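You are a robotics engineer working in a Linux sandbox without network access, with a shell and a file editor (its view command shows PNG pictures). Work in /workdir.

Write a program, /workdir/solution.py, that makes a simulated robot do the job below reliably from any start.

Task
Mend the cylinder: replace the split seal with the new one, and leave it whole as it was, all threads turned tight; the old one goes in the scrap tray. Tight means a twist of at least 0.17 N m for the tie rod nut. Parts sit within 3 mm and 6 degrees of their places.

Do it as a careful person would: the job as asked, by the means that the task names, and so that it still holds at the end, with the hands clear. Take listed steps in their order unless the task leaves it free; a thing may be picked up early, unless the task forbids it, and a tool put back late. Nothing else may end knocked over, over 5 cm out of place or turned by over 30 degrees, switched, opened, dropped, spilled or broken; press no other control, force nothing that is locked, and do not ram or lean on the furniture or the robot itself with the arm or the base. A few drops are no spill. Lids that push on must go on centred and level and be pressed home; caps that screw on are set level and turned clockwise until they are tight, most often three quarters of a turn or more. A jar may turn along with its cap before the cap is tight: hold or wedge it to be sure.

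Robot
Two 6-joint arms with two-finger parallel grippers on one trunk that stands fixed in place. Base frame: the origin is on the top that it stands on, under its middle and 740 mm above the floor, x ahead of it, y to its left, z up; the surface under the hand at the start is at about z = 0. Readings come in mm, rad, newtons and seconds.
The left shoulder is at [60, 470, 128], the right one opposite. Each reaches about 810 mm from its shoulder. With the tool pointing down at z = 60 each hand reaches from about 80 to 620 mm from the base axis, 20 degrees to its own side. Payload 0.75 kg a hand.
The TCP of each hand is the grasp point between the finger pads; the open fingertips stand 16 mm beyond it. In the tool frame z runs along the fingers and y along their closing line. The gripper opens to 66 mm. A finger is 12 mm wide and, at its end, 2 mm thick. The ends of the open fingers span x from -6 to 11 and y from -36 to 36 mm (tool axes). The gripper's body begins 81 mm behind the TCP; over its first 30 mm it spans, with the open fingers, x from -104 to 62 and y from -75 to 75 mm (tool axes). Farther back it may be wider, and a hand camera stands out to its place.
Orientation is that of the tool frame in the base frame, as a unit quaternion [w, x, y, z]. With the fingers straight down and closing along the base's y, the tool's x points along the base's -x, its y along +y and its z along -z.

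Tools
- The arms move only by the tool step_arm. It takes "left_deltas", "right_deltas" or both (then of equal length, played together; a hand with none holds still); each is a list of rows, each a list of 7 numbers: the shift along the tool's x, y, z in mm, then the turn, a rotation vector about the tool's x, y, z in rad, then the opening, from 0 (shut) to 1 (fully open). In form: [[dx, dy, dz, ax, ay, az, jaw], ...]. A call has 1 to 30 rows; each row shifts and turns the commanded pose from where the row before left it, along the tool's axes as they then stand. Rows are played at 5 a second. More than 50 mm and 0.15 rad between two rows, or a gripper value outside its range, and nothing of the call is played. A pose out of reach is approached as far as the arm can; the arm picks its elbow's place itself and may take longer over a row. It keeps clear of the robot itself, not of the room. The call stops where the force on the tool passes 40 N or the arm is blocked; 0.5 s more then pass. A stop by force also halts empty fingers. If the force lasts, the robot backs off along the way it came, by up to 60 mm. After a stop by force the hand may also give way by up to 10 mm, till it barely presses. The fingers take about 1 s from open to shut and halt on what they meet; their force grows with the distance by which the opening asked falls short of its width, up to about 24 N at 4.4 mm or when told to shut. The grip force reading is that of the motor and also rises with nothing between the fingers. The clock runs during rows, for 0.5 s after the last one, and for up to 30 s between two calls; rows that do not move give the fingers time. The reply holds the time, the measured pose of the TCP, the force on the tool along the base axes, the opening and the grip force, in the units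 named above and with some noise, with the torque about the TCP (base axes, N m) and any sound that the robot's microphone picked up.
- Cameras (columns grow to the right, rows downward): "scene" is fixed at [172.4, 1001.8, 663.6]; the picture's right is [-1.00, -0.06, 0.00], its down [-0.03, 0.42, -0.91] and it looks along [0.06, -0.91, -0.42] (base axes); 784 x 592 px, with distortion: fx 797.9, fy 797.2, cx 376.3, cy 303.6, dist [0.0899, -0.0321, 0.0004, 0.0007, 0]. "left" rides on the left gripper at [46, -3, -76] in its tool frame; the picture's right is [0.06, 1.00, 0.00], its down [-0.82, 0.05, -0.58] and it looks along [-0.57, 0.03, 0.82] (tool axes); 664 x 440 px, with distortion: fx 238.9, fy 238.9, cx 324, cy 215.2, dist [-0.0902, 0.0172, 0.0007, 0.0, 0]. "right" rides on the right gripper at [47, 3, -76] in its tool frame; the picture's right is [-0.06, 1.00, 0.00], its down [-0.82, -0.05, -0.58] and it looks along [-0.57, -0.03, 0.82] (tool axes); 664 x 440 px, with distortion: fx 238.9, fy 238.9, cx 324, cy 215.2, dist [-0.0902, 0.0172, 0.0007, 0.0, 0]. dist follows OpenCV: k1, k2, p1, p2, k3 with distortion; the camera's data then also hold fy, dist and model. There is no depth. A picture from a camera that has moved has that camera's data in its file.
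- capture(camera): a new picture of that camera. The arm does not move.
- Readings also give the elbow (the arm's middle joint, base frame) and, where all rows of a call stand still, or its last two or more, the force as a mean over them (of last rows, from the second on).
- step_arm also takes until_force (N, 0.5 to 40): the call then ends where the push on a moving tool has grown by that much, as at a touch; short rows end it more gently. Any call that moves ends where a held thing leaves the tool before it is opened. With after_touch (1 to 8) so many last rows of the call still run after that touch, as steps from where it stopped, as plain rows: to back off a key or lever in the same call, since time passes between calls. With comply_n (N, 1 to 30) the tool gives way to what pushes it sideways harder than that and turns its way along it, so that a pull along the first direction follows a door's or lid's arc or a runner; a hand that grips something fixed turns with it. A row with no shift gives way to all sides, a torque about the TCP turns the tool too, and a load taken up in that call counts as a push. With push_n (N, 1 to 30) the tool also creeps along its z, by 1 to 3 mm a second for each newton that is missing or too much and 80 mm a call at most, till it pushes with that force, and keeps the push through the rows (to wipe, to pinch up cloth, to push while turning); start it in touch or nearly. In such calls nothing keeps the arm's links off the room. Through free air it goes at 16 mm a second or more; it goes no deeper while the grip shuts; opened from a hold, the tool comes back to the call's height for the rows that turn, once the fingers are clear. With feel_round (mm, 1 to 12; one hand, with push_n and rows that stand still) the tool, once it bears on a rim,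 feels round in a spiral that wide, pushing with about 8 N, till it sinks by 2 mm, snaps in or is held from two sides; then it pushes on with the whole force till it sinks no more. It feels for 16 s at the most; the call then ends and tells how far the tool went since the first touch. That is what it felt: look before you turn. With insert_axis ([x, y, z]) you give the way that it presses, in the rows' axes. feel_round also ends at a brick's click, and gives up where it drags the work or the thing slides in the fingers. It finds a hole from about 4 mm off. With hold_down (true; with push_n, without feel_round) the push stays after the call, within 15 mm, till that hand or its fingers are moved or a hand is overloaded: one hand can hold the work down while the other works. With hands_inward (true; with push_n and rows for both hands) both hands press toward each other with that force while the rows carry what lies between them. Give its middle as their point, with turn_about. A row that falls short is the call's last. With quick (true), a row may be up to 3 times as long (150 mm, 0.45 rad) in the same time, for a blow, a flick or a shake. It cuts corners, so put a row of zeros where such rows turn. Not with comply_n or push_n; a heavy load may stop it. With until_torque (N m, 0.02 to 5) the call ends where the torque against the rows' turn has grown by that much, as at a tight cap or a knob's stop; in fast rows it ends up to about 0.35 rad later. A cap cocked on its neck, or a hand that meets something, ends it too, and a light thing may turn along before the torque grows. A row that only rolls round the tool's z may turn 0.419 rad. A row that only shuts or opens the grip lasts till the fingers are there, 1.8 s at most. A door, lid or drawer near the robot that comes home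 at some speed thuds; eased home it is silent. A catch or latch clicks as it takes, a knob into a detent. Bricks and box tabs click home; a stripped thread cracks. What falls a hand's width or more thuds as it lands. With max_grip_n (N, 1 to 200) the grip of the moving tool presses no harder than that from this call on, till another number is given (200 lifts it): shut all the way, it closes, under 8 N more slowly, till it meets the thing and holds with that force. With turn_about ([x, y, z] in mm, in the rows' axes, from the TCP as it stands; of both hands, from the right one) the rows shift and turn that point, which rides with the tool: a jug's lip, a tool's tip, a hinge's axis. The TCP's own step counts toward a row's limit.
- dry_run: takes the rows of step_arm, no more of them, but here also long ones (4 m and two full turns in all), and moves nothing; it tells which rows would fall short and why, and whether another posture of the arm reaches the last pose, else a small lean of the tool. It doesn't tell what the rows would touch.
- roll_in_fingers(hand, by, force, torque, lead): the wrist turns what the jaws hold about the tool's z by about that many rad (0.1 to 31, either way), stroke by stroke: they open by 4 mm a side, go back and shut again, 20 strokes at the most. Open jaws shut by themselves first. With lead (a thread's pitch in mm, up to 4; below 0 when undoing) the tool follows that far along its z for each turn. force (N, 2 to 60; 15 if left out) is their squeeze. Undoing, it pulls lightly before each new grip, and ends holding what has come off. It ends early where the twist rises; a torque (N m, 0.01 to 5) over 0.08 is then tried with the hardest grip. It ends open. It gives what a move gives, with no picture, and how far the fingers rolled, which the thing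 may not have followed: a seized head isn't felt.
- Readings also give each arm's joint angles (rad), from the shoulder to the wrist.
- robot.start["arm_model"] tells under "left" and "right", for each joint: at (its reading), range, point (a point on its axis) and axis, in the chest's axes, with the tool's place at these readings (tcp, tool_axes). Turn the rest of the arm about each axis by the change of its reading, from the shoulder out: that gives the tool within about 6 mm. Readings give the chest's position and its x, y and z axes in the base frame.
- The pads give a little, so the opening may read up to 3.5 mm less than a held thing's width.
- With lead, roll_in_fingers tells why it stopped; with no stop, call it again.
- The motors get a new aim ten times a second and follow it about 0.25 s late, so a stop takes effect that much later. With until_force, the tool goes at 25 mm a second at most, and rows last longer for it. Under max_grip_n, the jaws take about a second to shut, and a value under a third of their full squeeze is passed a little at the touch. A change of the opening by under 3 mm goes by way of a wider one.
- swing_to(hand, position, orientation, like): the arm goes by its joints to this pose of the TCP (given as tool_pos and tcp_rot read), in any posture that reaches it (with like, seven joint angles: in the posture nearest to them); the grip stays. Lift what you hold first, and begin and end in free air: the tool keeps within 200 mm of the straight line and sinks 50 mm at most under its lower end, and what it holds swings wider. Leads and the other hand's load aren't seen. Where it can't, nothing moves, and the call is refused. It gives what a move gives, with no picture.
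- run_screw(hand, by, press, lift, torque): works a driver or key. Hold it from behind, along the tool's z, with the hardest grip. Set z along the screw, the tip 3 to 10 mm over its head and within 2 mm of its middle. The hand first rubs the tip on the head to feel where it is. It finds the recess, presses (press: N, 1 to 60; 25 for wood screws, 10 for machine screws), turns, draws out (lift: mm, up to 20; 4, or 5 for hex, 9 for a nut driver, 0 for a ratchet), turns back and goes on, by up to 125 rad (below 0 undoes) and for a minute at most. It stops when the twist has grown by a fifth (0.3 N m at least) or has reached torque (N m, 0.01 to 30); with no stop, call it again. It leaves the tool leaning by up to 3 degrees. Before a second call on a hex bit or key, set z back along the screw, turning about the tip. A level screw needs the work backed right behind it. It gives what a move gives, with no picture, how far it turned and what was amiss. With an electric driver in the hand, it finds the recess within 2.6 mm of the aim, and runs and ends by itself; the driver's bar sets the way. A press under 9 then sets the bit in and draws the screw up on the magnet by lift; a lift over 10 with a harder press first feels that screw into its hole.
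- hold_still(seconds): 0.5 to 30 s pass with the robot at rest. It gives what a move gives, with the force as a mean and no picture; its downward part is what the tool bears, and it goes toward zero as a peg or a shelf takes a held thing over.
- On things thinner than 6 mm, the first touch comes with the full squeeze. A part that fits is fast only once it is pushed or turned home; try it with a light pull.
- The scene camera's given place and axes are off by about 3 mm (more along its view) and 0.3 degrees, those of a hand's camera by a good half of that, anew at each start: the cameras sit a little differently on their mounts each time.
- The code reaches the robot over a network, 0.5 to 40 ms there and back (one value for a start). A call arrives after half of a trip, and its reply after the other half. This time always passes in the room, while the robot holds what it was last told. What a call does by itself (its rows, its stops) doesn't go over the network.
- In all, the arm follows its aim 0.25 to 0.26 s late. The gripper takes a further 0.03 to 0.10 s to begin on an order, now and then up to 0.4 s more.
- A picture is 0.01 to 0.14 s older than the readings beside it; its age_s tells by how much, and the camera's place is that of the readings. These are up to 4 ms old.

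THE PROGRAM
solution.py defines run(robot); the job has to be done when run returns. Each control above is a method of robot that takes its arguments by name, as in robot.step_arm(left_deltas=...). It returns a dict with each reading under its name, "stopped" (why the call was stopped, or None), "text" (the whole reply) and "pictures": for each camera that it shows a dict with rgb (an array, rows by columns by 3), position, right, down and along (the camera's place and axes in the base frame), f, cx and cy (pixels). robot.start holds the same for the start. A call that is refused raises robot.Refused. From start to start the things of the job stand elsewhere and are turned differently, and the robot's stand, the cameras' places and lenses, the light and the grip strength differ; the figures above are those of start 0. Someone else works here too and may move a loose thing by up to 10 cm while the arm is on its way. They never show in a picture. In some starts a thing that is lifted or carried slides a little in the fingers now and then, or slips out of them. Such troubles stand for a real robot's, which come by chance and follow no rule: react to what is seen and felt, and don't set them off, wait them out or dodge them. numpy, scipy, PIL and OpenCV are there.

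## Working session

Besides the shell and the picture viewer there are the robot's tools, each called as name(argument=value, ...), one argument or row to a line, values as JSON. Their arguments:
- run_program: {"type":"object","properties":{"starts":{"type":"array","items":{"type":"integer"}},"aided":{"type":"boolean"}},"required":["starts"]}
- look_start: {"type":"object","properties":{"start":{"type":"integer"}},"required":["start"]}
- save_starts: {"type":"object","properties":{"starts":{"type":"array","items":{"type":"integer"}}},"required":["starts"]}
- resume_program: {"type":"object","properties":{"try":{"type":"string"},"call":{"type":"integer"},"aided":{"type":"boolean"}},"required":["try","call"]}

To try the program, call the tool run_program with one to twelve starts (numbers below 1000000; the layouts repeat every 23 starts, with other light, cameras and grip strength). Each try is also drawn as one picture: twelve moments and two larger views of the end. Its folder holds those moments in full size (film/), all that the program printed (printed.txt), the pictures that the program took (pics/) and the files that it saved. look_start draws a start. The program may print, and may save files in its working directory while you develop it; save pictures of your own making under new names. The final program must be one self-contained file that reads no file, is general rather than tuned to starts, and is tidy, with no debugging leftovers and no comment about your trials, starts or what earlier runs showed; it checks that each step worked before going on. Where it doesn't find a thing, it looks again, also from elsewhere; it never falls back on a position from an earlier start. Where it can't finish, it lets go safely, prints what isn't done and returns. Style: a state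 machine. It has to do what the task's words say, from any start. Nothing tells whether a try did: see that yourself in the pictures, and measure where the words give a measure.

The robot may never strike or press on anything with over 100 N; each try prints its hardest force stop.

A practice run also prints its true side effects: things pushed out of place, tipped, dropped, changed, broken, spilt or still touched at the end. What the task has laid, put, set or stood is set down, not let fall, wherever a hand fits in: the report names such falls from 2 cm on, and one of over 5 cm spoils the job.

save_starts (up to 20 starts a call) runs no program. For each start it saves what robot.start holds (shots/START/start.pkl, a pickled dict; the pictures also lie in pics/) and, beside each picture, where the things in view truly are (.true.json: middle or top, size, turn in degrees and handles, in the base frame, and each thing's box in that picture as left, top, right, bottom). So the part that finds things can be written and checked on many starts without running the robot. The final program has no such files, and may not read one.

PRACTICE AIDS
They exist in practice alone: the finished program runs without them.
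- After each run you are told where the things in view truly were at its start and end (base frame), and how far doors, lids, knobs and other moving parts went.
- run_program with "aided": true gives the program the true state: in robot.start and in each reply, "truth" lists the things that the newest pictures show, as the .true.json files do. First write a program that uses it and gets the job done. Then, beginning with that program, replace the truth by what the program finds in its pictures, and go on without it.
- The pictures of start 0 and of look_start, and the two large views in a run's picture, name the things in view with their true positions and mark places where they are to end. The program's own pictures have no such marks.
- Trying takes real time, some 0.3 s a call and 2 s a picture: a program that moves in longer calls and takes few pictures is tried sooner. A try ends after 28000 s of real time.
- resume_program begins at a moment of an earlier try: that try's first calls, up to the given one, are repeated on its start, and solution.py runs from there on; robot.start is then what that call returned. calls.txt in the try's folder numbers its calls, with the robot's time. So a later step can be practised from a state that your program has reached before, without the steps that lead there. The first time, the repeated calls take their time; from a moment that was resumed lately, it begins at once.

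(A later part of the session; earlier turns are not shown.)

```bash
cd /workdir && cat src/c_models.py src/d_arm.py src/e_bench.py
```

```text
# --------------------------------------------------------------------------------------
# The shapes of the fingers and of the parts
# --------------------------------------------------------------------------------------

# One finger in the tool's frame, y counted outward from the opening: ridge, tip and back edge.
RIDGE, TIP_OUTER, TIP_NEAR, TIP_FAR, BACK = np.array(
    [[18.8, 22.5, -35], [8.4, 1.25, 15.9], [8.1, 0.1, 15.9], [-1.35, -0.05, 15.4], [-22.85, 5.8, -45]])


class Fingers:
    """Both fingers at a given opening, as a solid that Fit can use."""

    def __init__(self, opening):
        self.sides = [(np.array([1, sign, 1]), sign * opening / 2 * Y) for sign in (-1, 1)]

    def outline(self, eye, spacing):
        lines = ((RIDGE, TIP_OUTER, X + Y + Z), (TIP_NEAR, TIP_FAR, Z - Y), (TIP_FAR, BACK, -X - Y))
        return np.vstack([line_points(a * flip + offset, b * flip + offset, spacing, out * flip, DARK)[1:-1]
                          for flip, offset in self.sides for a, b, out in lines])

    def crossing(self, eye, ways):
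        return np.zeros(len(ways)), np.zeros(len(ways))

    def hide(self, view, tool):
        """Marks the part of the view that the fingers cover."""
        shoulder = 0.75 * RIDGE + 0.25 * TIP_OUTER
        corners = np.array([shoulder + 90 * Y, shoulder, TIP_OUTER, TIP_NEAR, TIP_FAR, BACK,
                            BACK + [-7, 2, -20], BACK + [-7, 130, -20]])
        border = np.linspace(corners, np.roll(corners, -1, 0), 8, endpoint=False, axis=1).reshape(-1, 3)
        view.hidden[:] = 0
        for flip, offset in self.sides:
            polygon = view.project(apply(tool, border * flip + offset))
            cv2.fillPoly(view.hidden, [np.round(polygon).astype(np.int32)], 1)
        view.hidden = cv2.dilate(view.hidden, np.ones((5, 5), np.uint8))


def box(half_x, half_y, chamfer=0.0, at=(0, 0)):
    """Corners of a rectangle, anticlockwise, perhaps with its corners cut off."""
    a, b, c = half_x, half_y, chamfer
    half = [(a, c - b), (a, b - c), (a - c, b), (c - a, b)] if chamfer else [(a, -b), (a, b)]
    return np.array(half + [(-x, -y) for x, y in half]) + at


TIE_RODS = np.array([(28, 28), (-28, 28), (-28, -28), (28, -28)], float)

# The fixed base, in its own frame: z = 0 is the bench, the axis of the cylinder is x = y = 0.
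BASE = ([Prism(box(59.5, 79.4), 0, 10.2, BLUE), Prism(box(38.2, 38.2, 5.4), 10, 34, ANY, "tsc")]
        + [Round(5, 10, 12.5, YELLOW, at=(48 * i, 68 * j)) for i in (-1, 1) for j in (-1, 1)]
        + [Prism(box(24.1, 7.7, at=(0, 45.7 * j)), 10, 27.5, DARK) for j in (-1, 1)]
        + [Round(3.75, 34, 141.5, ANY, "s", at=corner) for corner in TIE_RODS])

# The loose parts, each with z = 0 at its foot.
ROD = [Round(24.35, 12, 28, ANY, "s"), Round(10.5, 28, 43, ANY, ""), Round(8, 43, 136.8, ANY, "st"),
       Round(4.7, 136.8, 151, ANY, "s")]
NEW_SEAL, OLD_SEAL = ([Round(24.05, 0.5, 12.6, kind, bore=13), Round(22.8, 12.6, 14, kind, "th", bore=13)]
                      for kind in (BLUE, YELLOW))
BARREL = [Round(28.2, 0, 79.3, ANY, "tbsch", bore=24.9)]
HEAD = ([Prism(box(38, 38, 5), 4.6, 22.5, ANY, "tbsc"), Round(14.55, 22.5, 39.5, YELLOW, "tbsh", bore=9.2),
         Prism(box(6, 8, at=(-44, 0)), 5.5, 21.5, ANY, "")]
        + [Round(4.8, 22, 22.5, ANY, "h", at=corner, bore=4.75) for corner in TIE_RODS])
NUT = [Round(11, 5, 22, DARK), Round(8, 0, 5, DARK, "bs")]
# --------------------------------------------------------------------------------------
# One arm: its kinematics, the error of its readings, and motion that allows for friction
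# --------------------------------------------------------------------------------------

DOWN = np.diag([-1.0, 1.0, -1.0])
FULL_OPENING = 66.0


def hand_axes(heading, tilt=0.0):
    """The tool pointing down, then leant by tilt so that it points toward the heading."""
    return rot(Z * heading) @ rot(-Y * tilt) @ DOWN


def cross_matrix(v):
    return np.cross(np.eye(3), v)


def between(a, b, share):
    return nudged(a, share * difference(b, a))


class Chain:
    """The arm's joints, from the model that the robot gives."""

    def __init__(self, start, side):
        model = start["arm_model"][side]
        self.used = [i for i, axis in enumerate(model["axis"]) if np.linalg.norm(axis) > 0.5]
        chest = pose(start["chest position"], nearest_rotation(np.array(start["chest axes"]).T))
        self.rest = np.array(model["at"])[self.used]
        self.limits = np.array(model["range"])[self.used]
        self.points = apply(chest, np.array(model["point"])[self.used])
        self.axes = unit(np.array(model["axis"])[self.used]) @ chest[:3, :3].T
        self.tool = chest @ pose(model["tcp"], nearest_rotation(np.array(model["tool_axes"]).T))

    def forward(self, angles):
        """The tool's pose and the Jacobian."""
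        T, axes, points = np.eye(4), [], []
        for axis, point, turn in zip(self.axes, self.points, angles - self.rest):
            axes.append(T[:3, :3] @ axis)
            points.append(apply(T, point))
            R = rot(axis * turn)
            T = T @ pose(point - R @ point, R)
        T, axes = T @ self.tool, np.array(axes)
        return T, np.hstack([np.cross(axes, T[:3, 3] - np.array(points)), axes]).T

    def inverse(self, goal, angles):
        """The joint angles for a pose, near the given ones; None if it is out of reach."""
        scale = np.array([1, 1, 1, 200, 200, 200])
        for _ in range(40):
            T, J = self.forward(angles)
            miss, J = difference(goal, T) * scale, J * scale[:, None]
            if abs(miss).max() < 0.01:
                within = (angles > self.limits[:, 0] + 0.03) & (angles < self.limits[:, 1] - 0.03)
                return angles if within.all() else None
            step = np.linalg.solve(J.T @ J + 4 * np.eye(6), J.T @ miss)
            angles = angles + step * min(1, 0.4 / abs(step).max())
        return None


class PoseError:
    """A Kalman filter for the step from the tool's pose as read to its true pose.

    Its state: joint offsets, joint sag under gravity, a shift of the world, a shift of the tool, and
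    a remainder that wanders as the arm moves."""

    SPREAD = np.r_[0.012, 0.012, 0.015, 0.03, 0.03, 0.04, [0.01] * 6, 3, 3, 2, 0.003, 0.003, 0.01,
                   0.7, 0.7, 0.7, 0.003, 0.003, 0.003]
    REMAINDER = np.array([0.8, 0.8, 0.8, 0.006, 0.006, 0.006])

    def __init__(self, chain):
        self.chain = chain
        self.state = np.zeros(30)
        self.covariance = np.diag(np.r_[self.SPREAD, self.REMAINDER] ** 2)

    def design(self, angles):
        T, J = self.chain.forward(angles)
        weight_at = T[:3, :3] @ [-15, 0, -110]
        levers = J.T @ np.r_[-Z, np.cross(weight_at, -Z)]
        world, tool = np.eye(6), np.kron(np.eye(2), T[:3, :3])
        world[:3, 3:] = -cross_matrix(T[:3, 3] - [250, 0, 0])
        return np.hstack([J, J * levers / [400, 400, 300, 60, 60, 15], world, tool, np.eye(6)])

    def at(self, angles):
        return self.design(angles) @ self.state

    def doubt(self, angles):
        H = self.design(angles)
        return H @ self.covariance @ H.T

    def wander(self, distance):
        kept = np.exp(-distance / 500 - 0.01)
        self.state[24:] *= kept
        self.covariance[24:] *= kept
        self.covariance[:, 24:] *= kept
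        self.covariance[24:, 24:] += np.diag((1 - kept ** 2) * self.REMAINDER ** 2)

    def learn(self, angles, change, covariance):
        """Takes in that the error at these angles is now known to differ by change, with this covariance."""
        H, before = self.design(angles), self.doubt(angles)
        gain = self.covariance @ H.T @ np.linalg.inv(before)
        self.state += gain @ change
        self.covariance += gain @ (covariance - before) @ gain.T


class OutOfReach(Exception):
    pass


class Arm:
    PLAY = np.array([3.2, 15.0, 8.5, 3.0, 5.0, 3.0]) / 1000     # how far a command leads a moving joint
    STICK = np.array([4.5, 21.0, 12.0, 5.5, 8.0, 5.0]) / 1000   # the lead at which a joint breaks loose
    JERK = np.array([1.0, 3.5, 1.6, 2.0, 2.5, 2.0]) / 1000      # how far off it then comes to rest

    def __init__(self, robot, side):
        self.robot, self.side = robot, side
        self.chain = Chain(robot.start, side)
        self.sense = np.sign(self.chain.axes[0][2])     # the left arm's joints count the other way
        self.error = PoseError(self.chain)
        self.angles = self.chain.rest
        self.lead = np.zeros(6)
        self.read(robot.start)
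        self.jaw = self.opening
        self.mount = inv(self.tool) @ View(robot.start["pictures"][side]).reported

    def read(self, reply):
        side, before = self.side, self.angles
        w, *vector = unit(np.array(reply[side + "_tcp_rot"], float))
        vector = np.array(vector)
        told = pose(reply[side + "_tool_pos"], np.eye(3) + 2 * cross_matrix(vector) @ (w * np.eye(3) + cross_matrix(vector)))
        angles = np.array(reply[side + "_joint angles"])[self.chain.used]
        T, J = self.chain.forward(angles)
        weights = np.array([0.05] * 3 + [0.0008] * 3) ** -2.0
        self.angles = angles + np.linalg.solve((J.T * weights) @ J + np.eye(6) / 0.0006 ** 2,
                                               J.T @ (weights * difference(told, T)))
        self.opening = float(reply[side + "_width"])
        self.force, self.moment = np.array(reply[side + "_ft_force"]), np.array(reply[side + "_moment"])
        self.grip_force = float(reply[side + "_grasp_force"])
        self.stopped, self.reply = reply.get("stopped"), reply
        self.error.wander(abs(self.angles - before) @ [400, 400, 300, 200, 200, 60])
        return self.angles - before

    @property
    def tool(self):
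        """The best estimate of the tool's true pose."""
        return self.tool_at(self.angles)

    @property
    def twist(self):
        """The last joint's angle, clockwise as the hand sees it."""
        return self.angles[5] * self.sense

    def angles_for(self, goal, near):
        for _ in range(2):
            near = self.chain.inverse(nudged(goal, -self.error.at(near)), near)
            if near is None:
                raise OutOfReach(f"the {self.side} hand cannot reach {goal[:3, 3].round()}")
        return near

    def rows(self, commands):
        """The rows that take the command through these joint angles."""
        poses = [self.chain.forward(angles)[0] for angles in (self.angles + self.lead, *commands)]
        changes = [inv(before) @ after for before, after in zip(poses, poses[1:])]
        return [[*T[:3, 3], *rot_log(T[:3, :3]), self.jaw / FULL_OPENING] for T in changes]

    def play(self, path, touching=False, **options):
        """Moves through a list of joint angles, each command leading its joint by the play.

        In free air, a joint that has slid some way shows anew where its friction lies."""
        previous, lead, run, commands = self.angles, self.lead, np.zeros(6), []
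        for angles in path:
            step = np.where(abs(angles - previous) > 0.0002, angles - previous, 0)
            way = np.sign(step)
            lead = np.where(way != 0, way * np.maximum(way * lead, self.PLAY), lead)
            run = np.where(run * way < 0, 0, run) + step
            previous = previous + step
            commands.append(previous + lead)
        self.send(self.rows(commands), **options)
        lead, sliding = commands[-1] - self.angles, np.sign(run) * self.PLAY
        if not touching:
            blend = sliding + 0.5 * (lead - sliding).clip(-self.PLAY, self.PLAY)
            lead = np.where(abs(run) > 2 * self.PLAY, blend, lead).clip(-self.STICK, self.STICK)
        self.lead = lead * (not self.stopped)

    def send(self, rows, **options):
        rows = [[float(value) for value in row] for row in rows]
        return self.read(self.robot.step_arm(**{self.side + "_deltas": rows}, **options))

    def posture(self, goal):
        """Joint angles for a pose, elbow up and wrist bent down."""
        shoulder = self.chain.points[0]
        bearing = np.arctan2(*(goal[:2, 3] - 230 * goal[:2, 2] - shoulder[:2])[::-1])
        across = goal[:3, 1]
        twist = (bearing - np.arctan2(-across[0], across[1]) + np.pi) % (2 * np.pi) - np.pi
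        angles = np.array([bearing * self.sense, 0.2, 1.7, 0, 1.2, twist * self.sense])
        seed = self.chain.forward(angles)[0]
        for share in (0.25, 0.5, 0.75, 1):
            angles = self.angles_for(between(seed, goal, share), angles)
        if angles[4] < 0.2 or not 0.45 < angles[2] < 2.95:
            raise OutOfReach(f"the {self.side} arm is ill placed at {goal[:3, 3].round()}")
        return angles

    def tool_at(self, angles):
        return nudged(self.chain.forward(angles)[0], self.error.at(angles))

    def line(self, angles, goal, pace):
        """Joint angles along the straight line from these to a pose, pace millimetres apart."""
        here, path = self.tool_at(angles), [angles]
        step = difference(goal, here)
        count = int(max(np.linalg.norm(step[:3]) / pace, np.linalg.norm(step[3:]) / 0.1)) + 1
        for k in range(1, count + 1):
            path.append(self.angles_for(between(here, goal, k / count), path[-1]))
        return path[1:]

    def sweep(self, first, last, pace):
        """Joint angles from one posture to another, all joints moving evenly."""
        speeds = [self.chain.forward(angles)[1] @ (last - first) for angles in (first, (first + last) / 2, last)]
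        count = int(max(max(np.linalg.norm(v[:3]) / pace, np.linalg.norm(v[3:]) / 0.1) for v in speeds)) + 1
        return list(np.linspace(first, last, count + 1)[1:])

    def follow(self, path, **options):
        """Plays a path of any length. Tells whether it was not stopped."""
        path = path + path[-1:]
        for k in range(0, len(path), 30):
            self.play(path[k:k + 30], **options)
            if self.stopped:
                return False
        return True

    def move(self, goal, pace=20.0, **options):
        return self.follow(self.line(self.angles, goal, pace), **options)

    def settle(self, goal, point=(0, 0, 0), within=(0.6, 0.6, 2.5), angle=0.015, tries=6):
        """Creeps to the goal, until the given point of the tool is within the given misses."""
        allowed = np.r_[within, angle, angle, angle]
        for _ in range(tries):
            tool = self.tool
            miss = difference(goal @ pose(point), tool @ pose(point))
            if (abs(miss) < allowed).all():
                return True
            J = self.chain.forward(self.angles)[1]
            J[:3] -= cross_matrix(tool[:3, :3] @ np.asarray(point, float)) @ J[3:]
            step = self.gentlest_step(J / allowed[:, None], miss / allowed)
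            self.play([self.angles + step * share for share in (0.7, 1, 1)])
        return False

    def gentlest_step(self, J, miss):
        """Of all sets of joints to move, the one that should leave the least miss; reversals are rough."""
        best, best_cost = None, np.inf
        for choice in range(1, 64):
            joints = [j for j in range(6) if choice >> j & 1]
            step = np.zeros(6)
            step[joints] = np.linalg.lstsq(J[:, joints], miss, rcond=None)[0]
            roughness = (step != 0) * (0.6 * self.JERK + 0.05 * abs(np.sign(step) * self.PLAY - self.lead))
            cost = np.sum((miss - J @ step) ** 2) + np.sum((J * roughness) ** 2)
            if cost < best_cost:
                best, best_cost = step, cost
        return best

    def relax(self, goal=None):
        """Takes the lead off the joints, so that they creep toward the goal or not at all."""
        angles = self.angles if goal is None else self.angles_for(goal, self.angles)
        self.send(self.rows([angles]))
        self.lead = angles - self.angles

    def set_jaw(self, opening, **options):
        self.jaw = min(opening, FULL_OPENING)
        self.lead = self.lead - self.send([[0, 0, 0, 0, 0, 0, self.jaw / FULL_OPENING]], **options)

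    def roll(self, angle, step=0.41, **options):
        """Turns the last joint alone, clockwise for a positive angle. Tells how far it went."""
        count = int(abs(angle) / step) + 1
        moved = self.send([[0, 0, 0, 0, 0, angle / count, self.jaw / FULL_OPENING]] * count, **options)
        self.lead = np.r_[self.lead[:5] - moved[:5], np.sign(moved[5]) * self.PLAY[5]] * (not self.stopped)
        return abs(moved[5])

    def look(self):
        view = View(self.robot.capture(camera=self.side)["pictures"][self.side])
        self.place_view(view)
        return view

    def place_view(self, view):
        tool = self.tool
        view.camera = tool @ self.mount
        Fingers(self.opening).hide(view, tool)

    def calibrate(self, view):
        """Finds where the camera sits on the hand from the outline of the open fingers."""
        view.camera, view.hidden[:] = self.mount, 0
        fit = Fit([view], [Fingers(self.opening)], np.eye(4), [2.5] * 3 + [0.003] * 3, search=12)
        if fit.support > 0.6:
            self.mount = inv(fit.pose) @ self.mount
        self.place_view(view)
        return fit.support > 0.6

    def locate(self, view, solids, T, others=(), search=8):
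        """Corrects the tool's pose by a fixed body in the view. Gives the fit, or None if it is not seen."""
        to_body = -np.eye(6)
        to_body[:3, 3:] = cross_matrix(T[:3, 3] - self.tool[:3, 3])
        fit = Fit([view], solids, T, to_body @ self.error.doubt(self.angles) @ to_body.T, others, search)
        if fit.support < 0.5 or fit.count < 40:
            return None
        to_tool = np.linalg.inv(to_body)
        change = difference(T @ inv(fit.pose) @ self.tool, self.tool)
        self.error.learn(self.angles, change, to_tool @ np.linalg.inv(fit.information) @ to_tool.T)
        self.place_view(view)
        return fit
# --------------------------------------------------------------------------------------
# The room on the bench
# --------------------------------------------------------------------------------------


def hand_points(opening):
    """Points on the hand's surface, in the tool's frame."""
    points = []
    for back in np.arange(0, 97, 12.0):
        for x in (max(-2 - 0.36 * back, -24), min(9 + 0.2 * back, 24)):
            for y in (opening / 2, opening / 2 + min(1.5 + 0.42 * back, 30)):
                points += [(x, y, 16 - back), (x, -y, 16 - back)]
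    for (x0, x1), half, (z0, z1) in (((-104, 62), 75, (-111, -81)), ((-104, 50), 50, (-260, -111))):
        axes = [np.linspace(a, b, int((b - a) / 17) + 2) for a, b in ((x0, x1), (-half, half), (z0, z1))]
        grid = np.stack(np.meshgrid(*axes), -1).reshape(-1, 3)
        points += list(grid[((grid == grid.min(0)) | (grid == grid.max(0))).any(1)])
    return np.array(points)


def circle(radius, count=16):
    angles = np.arange(count) * 2 * np.pi / count
    return radius * np.c_[np.cos(angles), np.sin(angles)]


class Room:
    """How high things stand on the bench, cell by cell, and how far points keep from them."""

    CELL, STEP, HEADROOM = 4.0, 5.0, 6.0
    CORNER, SHAPE, LEVELS = np.array([-160.0, -720.0]), (220, 360), 90

    def __init__(self, heights=None):
        self.heights = np.zeros(self.SHAPE, np.float32) if heights is None else heights.copy()
        self.field = None

    def cells(self, points):
        return np.round((points[..., :2] - self.CORNER) / self.CELL).astype(np.int32)

    def mask(self, corners):
        mask = np.zeros(self.SHAPE, np.uint8)
        return cv2.fillConvexPoly(mask, cv2.convexHull(self.cells(corners)[:, ::-1].copy()), 1) > 0

    def add(self, points):
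        """Stands the hull of these points on the bench."""
        mask = self.mask(points)
        self.heights[mask] = np.maximum(self.heights[mask], points[:, 2].max())
        self.field = None

    def clearance(self, points):
        """The least level distance from each set of points to what stands as high as they are."""
        if self.field is None:
            tops = np.where(self.heights > 0, self.heights + self.HEADROOM, -1)
            self.field = np.array([cv2.distanceTransform(np.uint8(tops < level * self.STEP), cv2.DIST_L2, 5)
                                   for level in range(self.LEVELS)]).clip(0, 100) * self.CELL
        i, j = np.moveaxis(self.cells(points).clip(0, np.array(self.SHAPE) - 1), -1, 0)
        return self.field[(points[..., 2] / self.STEP).astype(int).clip(0, self.LEVELS - 1), i, j].min(-1)
```

```bash
cd /workdir && cat dev/common.py dev/x1.py dev/r1.py dev/r2.py dev/r3.py
```

```text
import pickle, os, sys, time, copyreg
np.set_printoptions(suppress=True,linewidth=220,precision=2)
LOG=open('log.txt','w',buffering=1)
def log(*a): print(*a,file=LOG)
DEG=np.array([1,1,1,57.3,57.3,57.3])
import types
def register():
    G=register.__globals__
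    class M(types.ModuleType):
        def __getattr__(s,k):
            try: return G[k]
            except KeyError: raise AttributeError(k)
    sys.modules[G['__name__']]=M(G['__name__'])
class Spy:
    """counts calls, keeps truth and the replies"""
    def __init__(s,robot,n=0): s.r=robot; s.n=n; s.start=robot.start; s.Refused=robot.Refused; s.truth=robot.start.get('truth'); s.t=0; s.calls=open('replies.txt','w',buffering=1)
    def __getattr__(s,k):
        if k.startswith('__'): raise AttributeError(k)
        def f(**kw):
            s.n+=1; r=getattr(s.r,k)(**kw)
            if k=='capture': s.truth=r.get('truth'); s.pic=r['pictures'][kw['camera']]
            s.t=r.get('time_s',s.t); side='left' if 'left_deltas' in kw or kw.get('hand')=='left' else 'right'
            extra=[l for l in r['text'].split('\n') if not l.startswith(('left_','right_','chest','time_s','left joints','right joints'))]
            print(s.n,s.t,k,{a:(b if not a.endswith('deltas') else len(b)) for a,b in kw.items()},extra,*([r.get(side+x) for x in ('_tool_pos','_ft_force','_moment','_width','_grasp_force')] if k!='capture' else []),file=s.calls)
            return r
        return f
    def true(s,name):
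        return [(t['centre'],t['yaw'],t['tilt'],t['foot_top_z']) for t in s.truth or [] if name in t['name'] and 'centre' in t]
def column(corners, top): 
    c=np.asarray(corners,float); return np.vstack([np.c_[c,np.full(len(c),z)] for z in (0,top/2,top)])
class Part:
    def __init__(s,name,solids,home,hull,width,grip):
        s.name,s.solids,s.home,s.hull,s.width,s.grip=name,solids,home,hull,width,grip; s.pose=home; s.where='mounted'
class X1:
    def __init__(s,robot):
        c=robot.true('piston rod')[0][0]; s.C=C=pose([c[0],c[1],0])
        s.arms={k:Arm(robot,k) for k in ('left','right')}
        for k,a in s.arms.items():
            v=View(robot.start['pictures'][k]); log('cal',a.calibrate(v))
        s.rod=Part('rod',ROD,C@pose([0,0,22]),column(circle(8),152),16,0)
        s.barrel=Part('barrel',BARREL,C@pose([0,0,34]),column(circle(28),80),56,72)
        s.head=Part('head',HEAD,C@pose([0,0,110]),column(box(44,38,at=(-6,0)),40),29,42)
        s.nuts=[Part('nut',NUT,C@pose([*p,132]),column(circle(11),22),22,27) for p in TIE_RODS]
        s.parts=[s.rod,s.barrel,s.head]+s.nuts
        s.static=Room()
        s.static.add(column(circle(50),400)); s.static.add(column(box(60,400,at=(480,0)),270))
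        s.static.add(apply(C,column(box(60,80),13))); s.static.add(apply(C,column(box(38,54),34))); s.static.add(apply(C,column(box(32,32),146)))
        s.a=None; s.held=None; s.truth0=robot.truth
    def room(s,skip=None):
        r=Room(s.static.heights)
        for p in s.parts:
            if p is not skip and p.where!='held': r.add(apply(p.pose,p.hull))
        return r
    def use(s,side):
        for k,a in s.arms.items():
            if k!=side:
                s.a=a; g=pose([280,400 if k=='left' else -400,300],DOWN)
                if np.linalg.norm(a.tool[:3,3]-g[:3,3])>30: s.travel(g)
        s.a=s.arms[side]
    def travel(s,goal):
        a=s.a; room=s.room(); pts=hand_points(a.opening)
        if s.held: pts=np.vstack([pts,apply(s.held.in_hand,s.held.hull)])
        z0,z1=a.tool[2,3],goal[2,3]
        for lift in [0]+list(np.arange(min(z0,z1)+15,330,15)):
            try:
                up=a.line(a.angles,pose([0,0,lift-z0])@a.tool,20) if lift>z0 else []
                over=a.posture(pose([0,0,max(0,lift-z1)])@goal)
                mid=a.sweep(up[-1] if up else a.angles,over,30)
                down=a.line(over,goal,20) if lift>z1 else []
            except OutOfReach as e: log(e); continue
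            if room.clearance(np.vstack([apply(a.tool_at(q),pts) for q in mid]))>10:
                log('travel',lift,len(up),len(mid),len(down)); return a.follow(up+mid+down)
        raise Exception('no way')
    def mounted(s): return BASE+sum([placed(p.solids,inv(s.C)@p.pose) for p in s.parts if p.where=='mounted'],[])
    def fix(s,search=8):
        a=s.a; t=a.tool; v=a.look(); others=[]
        if s.held:
            p=s.held; T=t@p.in_hand; f=Fit([v],p.solids,T,[1.5,1.5,1.5,.015,.015,.04 if p is s.head else .001],search=8)
            log('  held',round(f.support,2),f.count,difference(f.pose,T)*DEG,f.doubt*DEG)
            if f.support>.5: p.in_hand=inv(t)@f.pose
            others=[(p.solids,t@p.in_hand)]
        f=a.locate(v,s.mounted(),s.C,others,search=search); log('  fix',R.n,f and (round(f.support,2),f.count),difference(a.tool,t)*DEG,(inv(s.C)@a.tool)[:3,3])
        s.save_view(v); return v
    def save_view(s,v):
        pickle.dump((R.pic,v.camera,s.a.tool,s.a.opening,s.C,[(p.name,p.where,p.pose if p.where!='held' else s.a.tool@p.in_hand) for p in s.parts]),open(f'view{R.n}.pkl','wb'))
    def st(s,tag):
        a=s.a; log(tag,R.n,R.t,(inv(s.C)@a.tool)[:3,3],'F',a.force,a.moment,'w',a.opening,a.grip_force,a.stopped,[l for l in a.reply['text'].split('\n') if not l.startswith(('left_','right_','chest','time_s','left joints','right joints'))])
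    def bearing(s,T): d=T[:2,3]-s.a.chain.points[0][:2]; return np.arctan2(d[1],d[0])
    def grab(s,p):
        a=s.a; a.relax(); a.set_jaw(0); s.st('shut'); p.in_hand=inv(a.tool)@p.pose; p.in_hand[1,3]=0; p.where='held'; s.held=p
    def let_go(s,p,where,T,opening):
        s.a.relax(); s.a.set_jaw(opening); p.where=where; p.pose=T; s.held=None; s.st('opened')
    def park(s,p,xy):
        a=s.a; T=pose([*xy,0]); 
        if p.name=='nut': T=pose([*xy,0],rot(Z*s.bearing(T))@DOWN@p.in_hand[:3,:3]); T[:3,:3]=rot(Z*np.arctan2(T[1,0],T[0,0]))
        g=T@inv(p.in_hand); s.travel(pose([0,0,25])@g); s.fix(); g=T@inv(p.in_hand)
        a.move(pose([0,0,-4])@g,pace=5,touching=True); s.st('set'); T=a.tool@p.in_hand; log(T[:3,3]); T=pose([*T[:2,3],0],rot(Z*np.arctan2(T[1,0],T[0,0])))
        s.let_go(p,'bench',T,min(66,p.width+14)); a.move(pose([0,0,45])@a.tool); s.fix(); log('parked',T[:3,3],R.true(p.name))
    def undo(s,p,xy):
        a=s.a; a.set_jaw(29); g=p.pose@pose([0,0,p.grip]); g[:3,:3]=hand_axes(s.bearing(g))
        s.travel(pose([0,0,45])@g); s.fix(40); a.move(pose([0,0,16])@g,pace=10); s.fix(); a.settle(pose([0,0,16])@g,within=(1,1,6))
        a.move(g,pace=5); a.settle(g); s.st('down')
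        for k in range(7):
            a.relax(pose(g[:3,3]+Z*min(7,1.13*k),hand_axes(np.arctan2(-a.tool[1,0],-a.tool[0,0]))))
            a.roll(2.85-a.twist); a.set_jaw(0); a.roll(-5.7); s.st('stroke')
            if k<6: a.set_jaw(28.5)
        p.pose=pose([0,0,7])@p.pose; s.grab(p); z=a.tool[2,3]
        a.move(pose([0,0,26])@a.tool,pace=5); s.st('lifted'); a.roll(-a.twist); s.fix(); s.park(p,xy)
    def take(s,p,tilt,lift,xy,heading):
        a=s.a; a.set_jaw(min(66,p.width+12)); g=p.pose@pose([0,0,p.grip],hand_axes(heading,tilt)); g=g@pose([-3.5,0,0]); g[:2,3]-=(g@pose([3.5,0,10]))[:2,3]-p.pose[:2,3]
        s.travel(pose([*g[:2,3],205],g[:3,:3])); s.fix(); a.move(pose([0,0,25])@g,pace=12); s.fix(); a.settle(pose([0,0,25])@g,within=(1,1,6))
        a.move(g,pace=5); a.settle(g); s.fix(); s.grab(p); t=a.tool
        for z in (8,16,26,40,lift*.7,lift):
            a.move(pose([0,0,z])@t,pace=5); s.st('up'); s.fix(); log([R.true(n) for n in (p.name,'rod','seal')][:1],R.true('piston rod'),R.true('split'))
        s.park(p,xy)
    def put(s,p,heading,tilt,hover,stops,press=4):
        a=s.a
        if p.name!='head':
            R0=(hand_axes(heading,tilt)@p.in_hand[:3,:3]); p.in_hand=p.in_hand@pose(R=rot(Z*-np.arctan2(R0[1,0],R0[0,0])))
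        G=lambda z: pose([0,0,z])@p.home@inv(p.in_hand)
        s.travel(G(hover+6)); s.fix(15)
        for z,tol in stops:
            a.move(G(z),pace=6,touching=z<hover-8); s.fix(); n=R.n; ok=a.settle(G(z),point=p.in_hand[:3,3],within=(tol,tol,3)); s.st('stop'); log(ok,R.n-n,difference(a.tool@p.in_hand,p.home)*DEG,R.true(p.name),R.true('piston rod'))
        a.move(G(-press),pace=3,touching=True); s.st('pressed'); s.fix(); log(difference(a.tool@p.in_hand,p.home)*DEG,R.true(p.name),R.true('piston rod'))
    def pick(s,p,heading,tilt):
        a=s.a; a.set_jaw(min(66,p.width+14))
        def G(z): return pose(p.pose[:3,3]+Z*(z+p.grip-10),hand_axes(heading,tilt))@pose([-3.5,0,-10])
        s.travel(G(50))
        for z in (50,22):
            a.move(G(z),pace=8); v=s.fix(); f=Fit([v],p.solids,p.pose,[8,8,2,.02,.02,.1 if p is s.head else .001],search=20); log('found',f.support,f.count,difference(f.pose,p.pose)*DEG,f.doubt*DEG); p.pose=f.pose
        a.settle(G(22),within=(.8,.8,6)); a.move(G(0),pace=5); a.settle(G(0)); s.st('at'); s.grab(p); a.move(pose([0,0,40])@a.tool,pace=8); s.fix(); log(R.true(p.name))
def checkpoint(s):
    register()
    for a in s.arms.values(): a.robot=None; a.reply={'text':''}
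    pickle.dump({k:v for k,v in s.__dict__.items()},open(f'state{R.n}.pkl','wb')); log('CHECKPOINT',R.n)
    for a in s.arms.values(): a.robot=R
def restore(robot,run,n):
    global R
    register(); R=Spy(robot,n); s=X1.__new__(X1); s.__dict__.update(pickle.load(open(f'/workdir/runs/{run}/state{n}.pkl','rb')))
    for a in s.arms.values(): a.robot=R
    return s
def run(robot):
    global R
    R=Spy(robot); s=X1(R)
    s.use('left'); s.undo(s.nuts[0],(330,190)); s.undo(s.nuts[1],(260,200)); checkpoint(s)
    s.use('right'); s.undo(s.nuts[2],(340,-330)); s.undo(s.nuts[3],(350,-250)); checkpoint(s)
    s.use('left'); s.take(s.head,.25,76,(150,200),-1.2); checkpoint(s)
    s.take(s.barrel,.15,152,(210,300),-np.pi/2); checkpoint(s)
    a=s.a; a.set_jaw(66)
    for h,t,z in ((-1.2,.3,200),(-.785,.9,150),(-.785,1,110)):
        g=s.C@pose([0,0,z],hand_axes(h,t))@pose([0,0,-60*t]); s.travel(pose([0,0,200-z])@g); a.move(g); s.fix()
    log(R.truth)
def seal_grip(T,h,t=1.0):
    return pose(T[:3,3]+7*Z,hand_axes(h,t))@pose([-3.5,0,-10])
def run(robot):
    s=restore(robot,'009_start3',282); C=s.C
    s.rod.solids=ROD
    old=Part('split',OLD_SEAL,C@pose([0,0,50]),column(circle(24.5),14),48.5,0); new=Part('new seal',SEAL,old.home,old.hull,48.5,0)
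    new.pose=pose([76,-81,0]); new.where='bench'; s.parts+=[old,new]; s.old,s.new=old,new
    s.use('right'); a=s.a; a.set_jaw(56); g=seal_grip(old.pose,np.pi/4)
    s.travel(pose([-25,-25,135])@g); s.fix(20); a.move(pose([-25,-25,60])@g); s.fix(20); a.move(pose([0,0,30])@g,pace=10); s.fix(); a.settle(pose([0,0,30])@g,within=(.8,.8,6)); s.fix()
    a.move(g,pace=5); s.st('down'); a.settle(g); s.fix(); s.grab(old); checkpoint(s); t=a.tool
    for z in (5,10,16,26,40,80,134):
        a.move(pose([0,0,z])@t,pace=5); s.st('up'); s.fix(); log(R.true('piston rod'),R.true('split'))
    checkpoint(s)
    g=seal_grip(pose([243,-290,4]),1.9,.6); 
    for h in (1.9,1.5,2.3,0,-.5):
        try: g=seal_grip(pose([243,-290,14]),h,.6); a.posture(g); break
        except OutOfReach: pass
    log(h); s.travel(pose([0,0,50])@g); s.fix(); a.move(g,pace=5,touching=True); s.st('tray'); s.fix(); s.let_go(old,'bench',pose([243,-290,4]),66); a.move(pose([0,0,80])@g); s.fix(); log(R.true('split'),R.true('tray'))
    checkpoint(s)
    room=s.room(new); pts=hand_points(66)
    best=[]
    for h in np.arange(-3.1,3.1,.15):
        g=seal_grip(new.pose,h); g[2,3]+=1
        try: q=a.posture(g)
        except OutOfReach: continue
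        best.append((room.clearance(apply(g,pts)),h)); log(h,best[-1][0],q)
    h=max(best)[1]; g=pose([0,0,1])@seal_grip(new.pose,h)
    s.travel(pose([0,0,50])@g)
    for z in (50,20):
        a.move(pose([0,0,z])@g,pace=8); v=s.fix(); f=Fit([v],SEAL,new.pose,[8,8,2,.02,.02,.001],search=20); log('new',f.support,f.count,f.pose[:3,3],f.doubt*DEG); new.pose=pose(f.pose[:3,3]); g=pose([0,0,1])@seal_grip(new.pose,h)
    a.settle(pose([0,0,20])@g,within=(.8,.8,6)); a.move(g,pace=5); s.st('at new'); s.fix(); s.grab(new); a.move(pose([0,0,40])@g,pace=8); s.fix(); log(R.true('new seal'))
    checkpoint(s)
def run(robot):
    s=restore(robot,'010_start3',335); C=s.C
    s.rod.solids=ROD; s.new.solids=NEW_SEAL; s.old.solids=OLD_SEAL; s.head.solids=HEAD; s.barrel.solids=BARREL
    p=s.new; a=s.a; s.fix()
    s.put(p,np.pi/4,1.0,134,[(130,1),(70,1),(22,.6)]); s.let_go(p,'mounted',p.home,56); s.fix(); a.move(pose([0,0,60])@a.tool,pace=8); s.fix(); log(R.true('new seal')); a.move(pose([-25,-25,75])@a.tool); checkpoint(s)
    s.use('left'); a=s.a; p=s.barrel; s.pick(p,-np.pi/2,.15); checkpoint(s)
    s.put(p,-np.pi/2,.15,148,[(146,2),(80,1),(37,.5)]); s.let_go(p,'mounted',p.home,66); s.fix(); a.move(pose([0,0,95])@a.tool,pace=10); s.fix(); log(R.true('barrel')); checkpoint(s)
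    p=s.head; s.pick(p,-1.2,.25); checkpoint(s)
    s.put(p,-1.2,.25,70,[(68,.6),(35,.5)]); s.let_go(p,'mounted',p.home,42); s.fix(); a.move(pose([0,0,50])@a.tool,pace=10); s.fix(); log(R.true('head')); checkpoint(s)
    p=s.nuts[1]; s.pick(p,s.bearing(p.pose),0); checkpoint(s)
    s.put(p,s.bearing(p.home),0,24,[(17,.5)],press=-3); checkpoint(s)
```

```bash
cd /workdir && ls runs runs/011_start3 | head -80; cut -c1-330 runs/011_start3/log.txt | head -120
```

```text
runs:
002_start0
003_start3
003_start8
004_start3
005_start3
006_start3
007_start3
008_start3
009_start3
010_start3
011_start3

runs/011_start3:
calls.txt
film
film.png
log.txt
pics
printed.txt
replies.txt
solution.py
state355.pkl
state369.pkl
state397.pkl
state411.pkl
state426.pkl
state440.pkl
state448.pkl
view336.pkl
view338.pkl
view340.pkl
view344.pkl
view346.pkl
view349.pkl
view352.pkl
view354.pkl
view360.pkl
view362.pkl
view369.pkl
view371.pkl
view373.pkl
view376.pkl
view384.pkl
view392.pkl
view395.pkl
view397.pkl
view401.pkl
view403.pkl
view411.pkl
view413.pkl
view415.pkl
view418.pkl
view421.pkl
view424.pkl
view426.pkl
view430.pkl
view432.pkl
view440.pkl
view442.pkl
view444.pkl
view448.pkl
  held 0.78 167 [ 0.19 -0.82 -0.35 -0.14  0.29  0.  ] [0.29 0.45 0.07 0.27 0.31 0.06]
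  fix 336 (0.68, 122) [-0.2  -0.18  0.15 -0.03  0.01 -0.04] [-167.94  -86.75   57.98]
travel 237.9791013419679 10 17 2
  held 0.84 170 [-0.49 -0.21 -0.51 -0.65  1.33  0.  ] [0.42 0.39 0.08 0.27 0.27 0.06]
  fix 338 (0.85, 59) [ 0.39 -0.01  0.11 -0.08 -0.13 -0.09] [  0.32  -1.58 204.86]
  held 0.68 171 [ 1.22  1.24 -0.3   0.61 -0.31 -0.  ] [0.5  0.52 0.11 0.35 0.32 0.06]
  fix 340 (0.74, 73) [ 0.06  0.31 -0.11 -0.05 -0.07 -0.19] [  0.98  -0.14 196.8 ]
stop 342 541.0 [ -2.1   -2.45 195.98] F [ 0.   8.  -2.1] [-0.13  0.04 -0.27] w 46.8 25.5 None []
True 2 [ -0.04  -0.54 128.3    0.05  -0.2    0.06] [([245.0, 0.0, 185.0], -7.0, 0, [178.0, 193.0])] [([243.0, 0.0, 98.0], -90.0, 0, [22.0, 174.0])]
  held 0.74 170 [-0.63 -0.33  0.22 -0.21  0.11  0.  ] [0.43 0.42 0.08 0.31 0.31 0.06]
  fix 344 (0.81, 290) [ 0.28  0.01 -0.15  0.05 -0.02  0.34] [ -0.83  -2.5  138.15]
stop 344 543.8 [ -0.83  -2.5  138.15] F [-1.3  2.9  4.5] [-0.1  -0.1  -0.32] w 46.8 25.8 None []
True 0 [ 0.58 -0.8  70.69  0.2  -0.07  0.44] [([243.0, -2.0, 127.0], -6.0, 0, [120.0, 135.0])] [([243.0, 0.0, 98.0], -90.0, 0, [22.0, 174.0])]
  held 0.6 169 [-0.27  0.01  0.05  0.01 -0.04 -0.  ] [0.43 0.43 0.09 0.37 0.33 0.06]
  fix 346 (0.72, 508) [ 0.24 -0.01 -0.23  0.12  0.03  0.  ] [-0.37 -2.12 89.07]
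stop 347 547.9 [-1.08 -2.04 88.18] F [2.5 1.6 2.2] [-0.03  0.17  0.24] w 46.8 26.1 None []
True 1 [ 0.05 -0.47 20.76 -0.22  0.01  0.1 ] [([243.0, -2.0, 79.0], -6.0, 1, [71.0, 86.0])] [([243.0, 0.0, 98.0], -90.0, 0, [22.0, 174.0])]
pressed 348 550.5 [-0.89 -0.5  67.32] F [1.9 2.4 5.6] [-0.08  0.27  0.19] w 46.8 25.3 None []
  held 0.42 170 [ 0.86 -0.17 -0.26  0.66 -0.02  0.  ] [0.54 0.59 0.14 0.46 0.4  0.06]
  fix 349 (0.74, 651) [ 0.11  0.21  0.18 -0.03  0.01 -0.07] [-0.77 -0.29 67.5 ]
[ 0.47  1.49  0.1   0.45 -0.38 -0.  ] [([243.0, 0.0, 57.0], -6.0, 0, [50.0, 64.0])] [([243.0, 0.0, 98.0], -90.0, 0, [22.0, 174.0])]
opened 351 557.0 [-0.28 -0.17 67.93] F [-0.6 -3.3 -0.4] [ 0.01 -0.05  0.1 ] w 48.5 0.1 None []
  fix 352 (0.74, 753) [-0.05 -0.02 -0.18  0.    0.04  0.01] [-0.33 -0.18 67.76]
  fix 354 (0.74, 575) [ 0.   -0.1  -0.59  0.02  0.11  0.02] [ -3.81  -4.07 105.62]
[([244.0, 1.0, 57.0], -7.0, 0, [50.0, 64.0])]
CHECKPOINT 355
travel 0 0 25 0
travel 0 0 17 0
  fix 360 (0.77, 452) [ 0.08  0.27  0.03 -0.07 -0.05 -0.07] [-32.66 295.68 121.24]
found 0.18061674008810572 227 [ 1.11  7.23  0.34  0.16 -0.37 -0.  ] [1.48 1.71 1.35 0.87 0.77 0.06]
  fix 362 (0.76, 443) [ 0.18  0.3  -0.05 -0.06 -0.    0.02] [-30.08 303.26  93.12]
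found 0.13565891472868216 258 [ 5.19  0.3  -0.57  0.22 -0.26 -0.  ] [1.12 1.44 0.96 0.92 0.84 0.06]
at 365 580.2 [-25.9  304.03  72.38] F [ 8.3 -5.4 -1.2] [ 0.04  0.12 -0.01] w 65.9 0.0 None []
shut 367 582.5 [-26.77 303.06  72.18] F [ 3.3 -0.3  0.1] [ 0.11  0.23 -0.04] w 0.2 20.7 None []
  held 0.12 191 [ 2.52  2.09  0.04 -0.22  0.27 -0.  ] [0.8  0.89 1.45 0.67 0.69 0.06]
  fix 369 (0.73, 165) [-0.   -0.08  0.09 -0.06  0.09 -0.04] [-26.51 303.3  113.55]
[([257.0, 346.0, 40.0], -91.0, 0, [0.0, 80.0])]
CHECKPOINT 369
travel 128.5533483460648 1 15 0
  held 0.14 194 [-0.85  2.34 -0.81 -0.31 -0.09  0.  ] [0.54 0.35 0.67 0.25 0.56 0.06]
  fix 371 (0.8, 249) [-0.15  0.03  0.02  0.1   0.02 -0.06] [ -2.03  -4.33 255.53]
  held 0.1 195 [-1.11  2.56 -0.71  0.17 -0.35  0.  ] [0.57 0.43 0.64 0.32 0.62 0.06]
  fix 373 (0.85, 254) [-0.04 -0.07 -0.04 -0.02  0.02 -0.02] [  0.4   -4.85 245.81]
stop 374 591.5 [  0.6   -1.46 250.56] F [  5.4 -15.2   4.9] [0.09 0.11 0.  ] w 0.2 20.6 None []
True 1 [  0.28   0.73 144.13  -0.01   0.19   0.24] [([257.0, 346.0, 40.0], -91.0, 0, [0.0, 80.0])] [([243.0, 0.0, 98.0], -89.0, 0, [22.0, 174.0])]
  held 0.1 192 [-1.52  1.25 -0.46 -0.44 -0.37  0.  ] [0.46 0.5  0.64 0.33 0.53 0.06]
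  fix 376 (0.85, 295) [ 0.23 -0.18  0.05 -0.01 -0.07 -0.02] [  0.91  -1.59 191.92]
stop 382 601.7 [  0.84  -1.91 191.36] F [ 1.   5.1 26.5] [ 0.19 -0.09 -0.02] w 0.2 20.7 None []
False 6 [ 1.08 -0.77 84.9  -0.85 -0.25  0.01] [([257.0, 346.0, 40.0], -91.0, 0, [0.0, 80.0])] [([243.0, 0.0, 98.0], -89.0, 0, [22.0, 174.0])]
  held 0.17 186 [ 1.03 -1.21 -0.05 -0.37 -0.12 -0.  ] [0.44 0.38 0.97 0.33 0.48 0.06]
  fix 384 (0.88, 295) [ 0.08  0.01 -0.04 -0.04  0.1   0.01] [  1.7   -1.57 192.75]
stop 390 609.6 [  1.26  -1.61 192.05] F [-2.5  6.4 14.3] [ 0.17 -0.03  0.05] w 0.3 0.2 stopped in row 2 (left hand): the force on the tool passed its limit at 52 N (the readings are from after the stop); the commanded pose is now the measured one ['stops so far: 6, the hardest at 52 N', 'stopped in row 2 (left hand): the force o
False 6 [ 3.17 -5.81 85.73 -5.07 -1.57 -0.29] [([257.0, 346.0, 40.0], -91.0, 0, [0.0, 80.0])] [([243.0, 0.0, 98.0], -89.0, 0, [22.0, 174.0])]
pressed 391 612.9 [  2.69  -6.7  193.62] F [-0.4  2.4  0.5] [-0.19 -0.02  0.04] w 0.3 0.1 stopped in row 14 (left hand): the force on the tool passed its limit at 40 N (the readings are from after the stop); the commanded pose is now the measured one ['stops so far: 7, the hardest at 52 N', 'stopped in row 14 (left hand): the fo
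  held 0.13 188 [ 0.58 -0.69  0.75 -0.41 -0.08 -0.  ] [0.38 0.62 0.51 0.44 0.45 0.06]
  fix 392 (0.68, 339) [-0.04  0.13 -0.28  0.15 -0.05 -0.03] [  2.65  -6.57 193.34]
[  6.39 -14.14  87.37  -7.74  -3.03  -0.2 ] [([257.0, 346.0, 40.0], -91.0, 0, [0.0, 80.0])] [([244.0, -3.0, 99.0], -89.0, 2, [22.0, 176.0])]
opened 394 615.4 [  2.36  -6.12 193.37] F [-0.8  1.5 -0.4] [ 0.16  0.12 -0.06] w 65.5 0.0 None ['stops so far: 7, the hardest at 52 N']
  fix 395 (0.65, 568) [-0.02 -0.08 -0.01 -0.04  0.05 -0.04] [  2.34  -6.2  193.36]
  fix 397 (0.69, 395) [-0.11  0.04 -0.19 -0.04  0.05 -0.04] [  3.27  -5.25 287.14]
[([257.0, 346.0, 40.0], -91.0, 0, [0.0, 80.0])]
CHECKPOINT 397
travel 0 0 14 0
  fix 401 (0.66, 540) [ 0.24  0.51 -0.14  0.13 -0.04  0.04] [-92.19 198.27  91.25]
found 0.813953488372093 344 [ 1.17 -0.05 -0.47  0.46  0.09 -0.32] [0.15 0.13 0.23 0.28 0.34 0.2 ]
  fix 403 (0.6, 542) [-0.04  0.09 -0.12  0.08 -0.06 -0.05] [-91.81 197.26  62.92]
found 0.7792553191489362 376 [-0.11  0.21  0.02 -0.04  0.01  0.02] [0.12 0.1  0.17 0.23 0.29 0.16]
at 407 632.0 [-91.53 197.93  40.53] F [ 0.  -2.2  6.2] [0.29 0.03 0.  ] w 42.5 0.0 None ['stops so far: 7, the hardest at 52 N']
shut 409 633.7 [-92.1  197.74  40.55] F [-0.1 -2.1 -0.3] [-0.22 -0.15 -0.03] w 29.6 26.1 None ['stops so far: 7, the hardest at 52 N']
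  held 0.76 368 [ 0.21 -0.14  0.2  -0.33 -0.11 -0.1 ] [0.12 0.1  0.14 0.24 0.3  0.18]
  fix 411 (0.61, 519) [-0.21 -0.01 -0.04  0.02  0.09 -0.05] [-92.06 198.91  79.34]
[([145.0, 199.0, 58.0], -91.0, 0, [39.0, 78.0])]
CHECKPOINT 411
travel 184.33536762704983 6 9 0
  held 0.74 368 [-0.    0.03 -0.11  0.15 -0.    0.06] [0.13 0.09 0.13 0.22 0.29 0.19]
  fix 413 (0.71, 203) [-0.04 -0.22 -0.01 -0.15 -0.06  0.05] [ -0.04  -2.38 221.83]
  held 0.73 368 [ 0.03 -0.01  0.   -0.03 -0.08 -0.01] [0.13 0.09 0.13 0.21 0.3  0.19]
  fix 415 (0.69, 197) [-0.04  0.06 -0.01 -0.01  0.01  0.04] [  1.56  -3.56 210.42]
stop 416 643.1 [  0.57  -0.   220.38] F [  6.5 -17.4   2.7] [ 0.02 -0.06 -0.03] w 29.6 26.0 None ['stops so far: 7, the hardest at 52 N']
True 1 [ 0.06  0.37 69.48 -0.49 -0.02  0.32] [([238.0, -3.0, 189.0], -90.0, 1, [169.0, 209.0])] [([243.0, 0.0, 98.0], -89.0, 0, [22.0, 174.0])]
  held 0.7 368 [-0.07  0.04  0.06  0.02  0.21 -0.01] [0.12 0.09 0.13 0.21 0.28 0.19]
  fix 418 (0.68, 179) [ 0.16 -0.12  0.14 -0.03 -0.09  0.06] [ -0.19  -0.65 189.4 ]
stop 419 646.5 [ -0.09  -0.52 187.29] F [ 1.4 -2.2  2.7] [0.24 0.14 0.01] w 29.6 25.8 None ['stops so far: 7, the hardest at 52 N']
True 1 [-0.36  0.15 36.46 -0.12 -0.23 -0.11] [([236.0, 0.0, 168.0], -91.0, 0, [148.0, 188.0])] [([243.0, 0.0, 98.0], -89.0, 0, [22.0, 174.0])]
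pressed 420 650.1 [  0.34  -0.63 144.96] F [ 1.  -1.6  2.6] [0.24 0.14 0.03] w 29.6 25.9 None ['stops so far: 7, the hardest at 52 N']
  held 0.65 368 [-0.02 -0.16 -0.46  0.04  0.18  0.38] [0.16 0.14 0.19 0.28 0.34 0.22]
  fix 421 (0.69, 222) [ 0.07 -0.4   0.27  0.03 -0.02  0.09] [  0.41  -1.03 145.22]
[-0.09 -0.31 -6.07  0.23  0.24  0.7 ] [([237.0, 0.0, 124.0], -90.0, 0, [104.0, 144.0])] [([243.0, 0.0, 98.0], -89.0, 0, [22.0, 174.0])]
opened 423 652.1 [  1.03  -1.34 145.6 ] F [ 1.2 -0.9 -3. ] [-0.22 -0.15  0.01] w 41.6 0.0 None ['stops so far: 7, the hardest at 52 N']
  fix 424 None [0. 0. 0. 0. 0. 0.] [  1.03  -1.34 145.6 ]
  fix 426 None [0. 0. 0. 0. 0. 0.] [  1.07  -0.39 197.6 ]
[([237.0, 0.0, 84.0], -90.0, 0, [64.0, 103.0])]
CHECKPOINT 426
travel 212.0 1 7 7
  fix 430 None [0. 0. 0. 0. 0. 0.] [ 20.33 195.59  76.  ]
found 0.98 50 [ 1.24  0.82 -0.07  0.19  0.2  -0.  ] [0.36 0.38 1.18 1.   0.99 0.06]
  fix 432 None [0. 0. 0. 0. 0. 0.] [ 22.34 196.74  48.38]
found 0.8688524590163934 61 [-0.06  0.03 -0.04  0.18  0.16  0.  ] [0.29 0.33 0.86 0.98 0.93 0.06]
at 436 668.9 [ 21.4  196.45  25.48] F [-0.3  0.8  1.4] [-0.22 -0.1   0.01] w 36.0 0.0 None ['stops so far: 7, the hardest at 52 N']
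shut 438 670.8 [ 20.9  196.12  25.76] F [-2.7  3.3 -0.4] [ 0.01 -0.06  0.02] w 21.3 26.3 None ['stops so far: 7, the hardest at 52 N']
  held 1.0 37 [ 0.08 -0.11  0.04  0.    0.    0.  ] [0.25 0.25 0.58 0.81 0.8  0.06]
  fix 440 None [0. 0. 0. 0. 0. 0.] [ 21.45 196.8   66.  ]
[([264.0, 198.0, 51.0], -126.0, 0, [40.0, 62.0]), ([335.0, 185.0, 11.0], -117.0, 0, [0.0, 22.0]), ([344.0, -327.0, 11.0], 171.0, 0, [0.0, 22.0]), ([353.0, -249.0, 11.0], -159.0, 0, [0.0, 22.0]), ([278.0, 480.0, 7.0], -90.0, 0, [0.0, 14.0]), ([278.0, 545.0, 7.0], -90.0, 0, [0.0, 14.0])]
CHECKPOINT 440
travel 156.00379233917505 5 7 0
  held 0.97 36 [ 0.01 -0.02 -0.08 -0.01  0.   -0.  ] [0.25 0.3  0.6  0.84 0.79 0.06]
  fix 442 (0.55, 367) [-0.29  0.04 -0.44 -0.01 -0.11 -0.1 ] [-27.89  23.61 186.63]
  held 1.0 36 [0.02 0.01 0.02 0.   0.01 0.  ] [0.24 0.27 0.57 0.83 0.78 0.06]
  fix 444 (0.53, 373) [ 0.14 -0.24 -0.06  0.03 -0.05 -0.01] [-25.81  24.61 169.13]
stop 446 680.9 [-27.02  25.18 175.01] F [  4.8 -14.    1.5] [-0.09 -0.14 -0.05] w 21.3 25.7 None ['stops so far: 7, the hardest at 52 N']
True 2 [-0.01 -0.09 17.09 -0.11  0.01 -0.07] [([217.0, 27.0, 154.0], -143.0, 0, [143.0, 165.0]), ([335.0, 185.0, 11.0], -117.0, 0, [0.0, 22.0]), ([344.0, -327.0, 11.0], 171.0, 0, [0.0, 22.0]), ([353.0, -249.0, 11.0], -159.0, 0, [0.0, 22.0])] [([243.0, 0.0, 98.0], -89.0, 0, [22.0, 174.0])]
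pressed 447 682.7 [-27.42  25.19 165.14] F [ 2.2 -4.9 12.4] [ 0.4   0.15 -0.04] w 21.3 25.9 None ['stops so far: 7, the hardest at 52 N']
  held 1.0 37 [-0.1   0.14  0.12  0.02 -0.02  0.  ] [0.23 0.28 0.57 0.83 0.78 0.06]
  fix 448 (0.51, 379) [ 0.2   0.04  0.    0.06 -0.05 -0.02] [-27.22  25.23 165.15]
[-0.16 -0.09  7.32 -0.49 -0.36  0.1 ] [([215.0, 28.0, 150.0], -143.0, 0, [139.0, 161.0]), ([335.0, 185.0, 11.0], -117.0, 0, [0.0, 22.0]), ([344.0, -327.0, 11.0], 171.0, 0, [0.0, 22.0]), ([353.0, -249.0, 11.0], -159.0, 0, [0.0, 22.0])] [([243.0, 0.0, 98.0], -89.0, 0, [22.0, 174.0])]
CHECKPOINT 448
```

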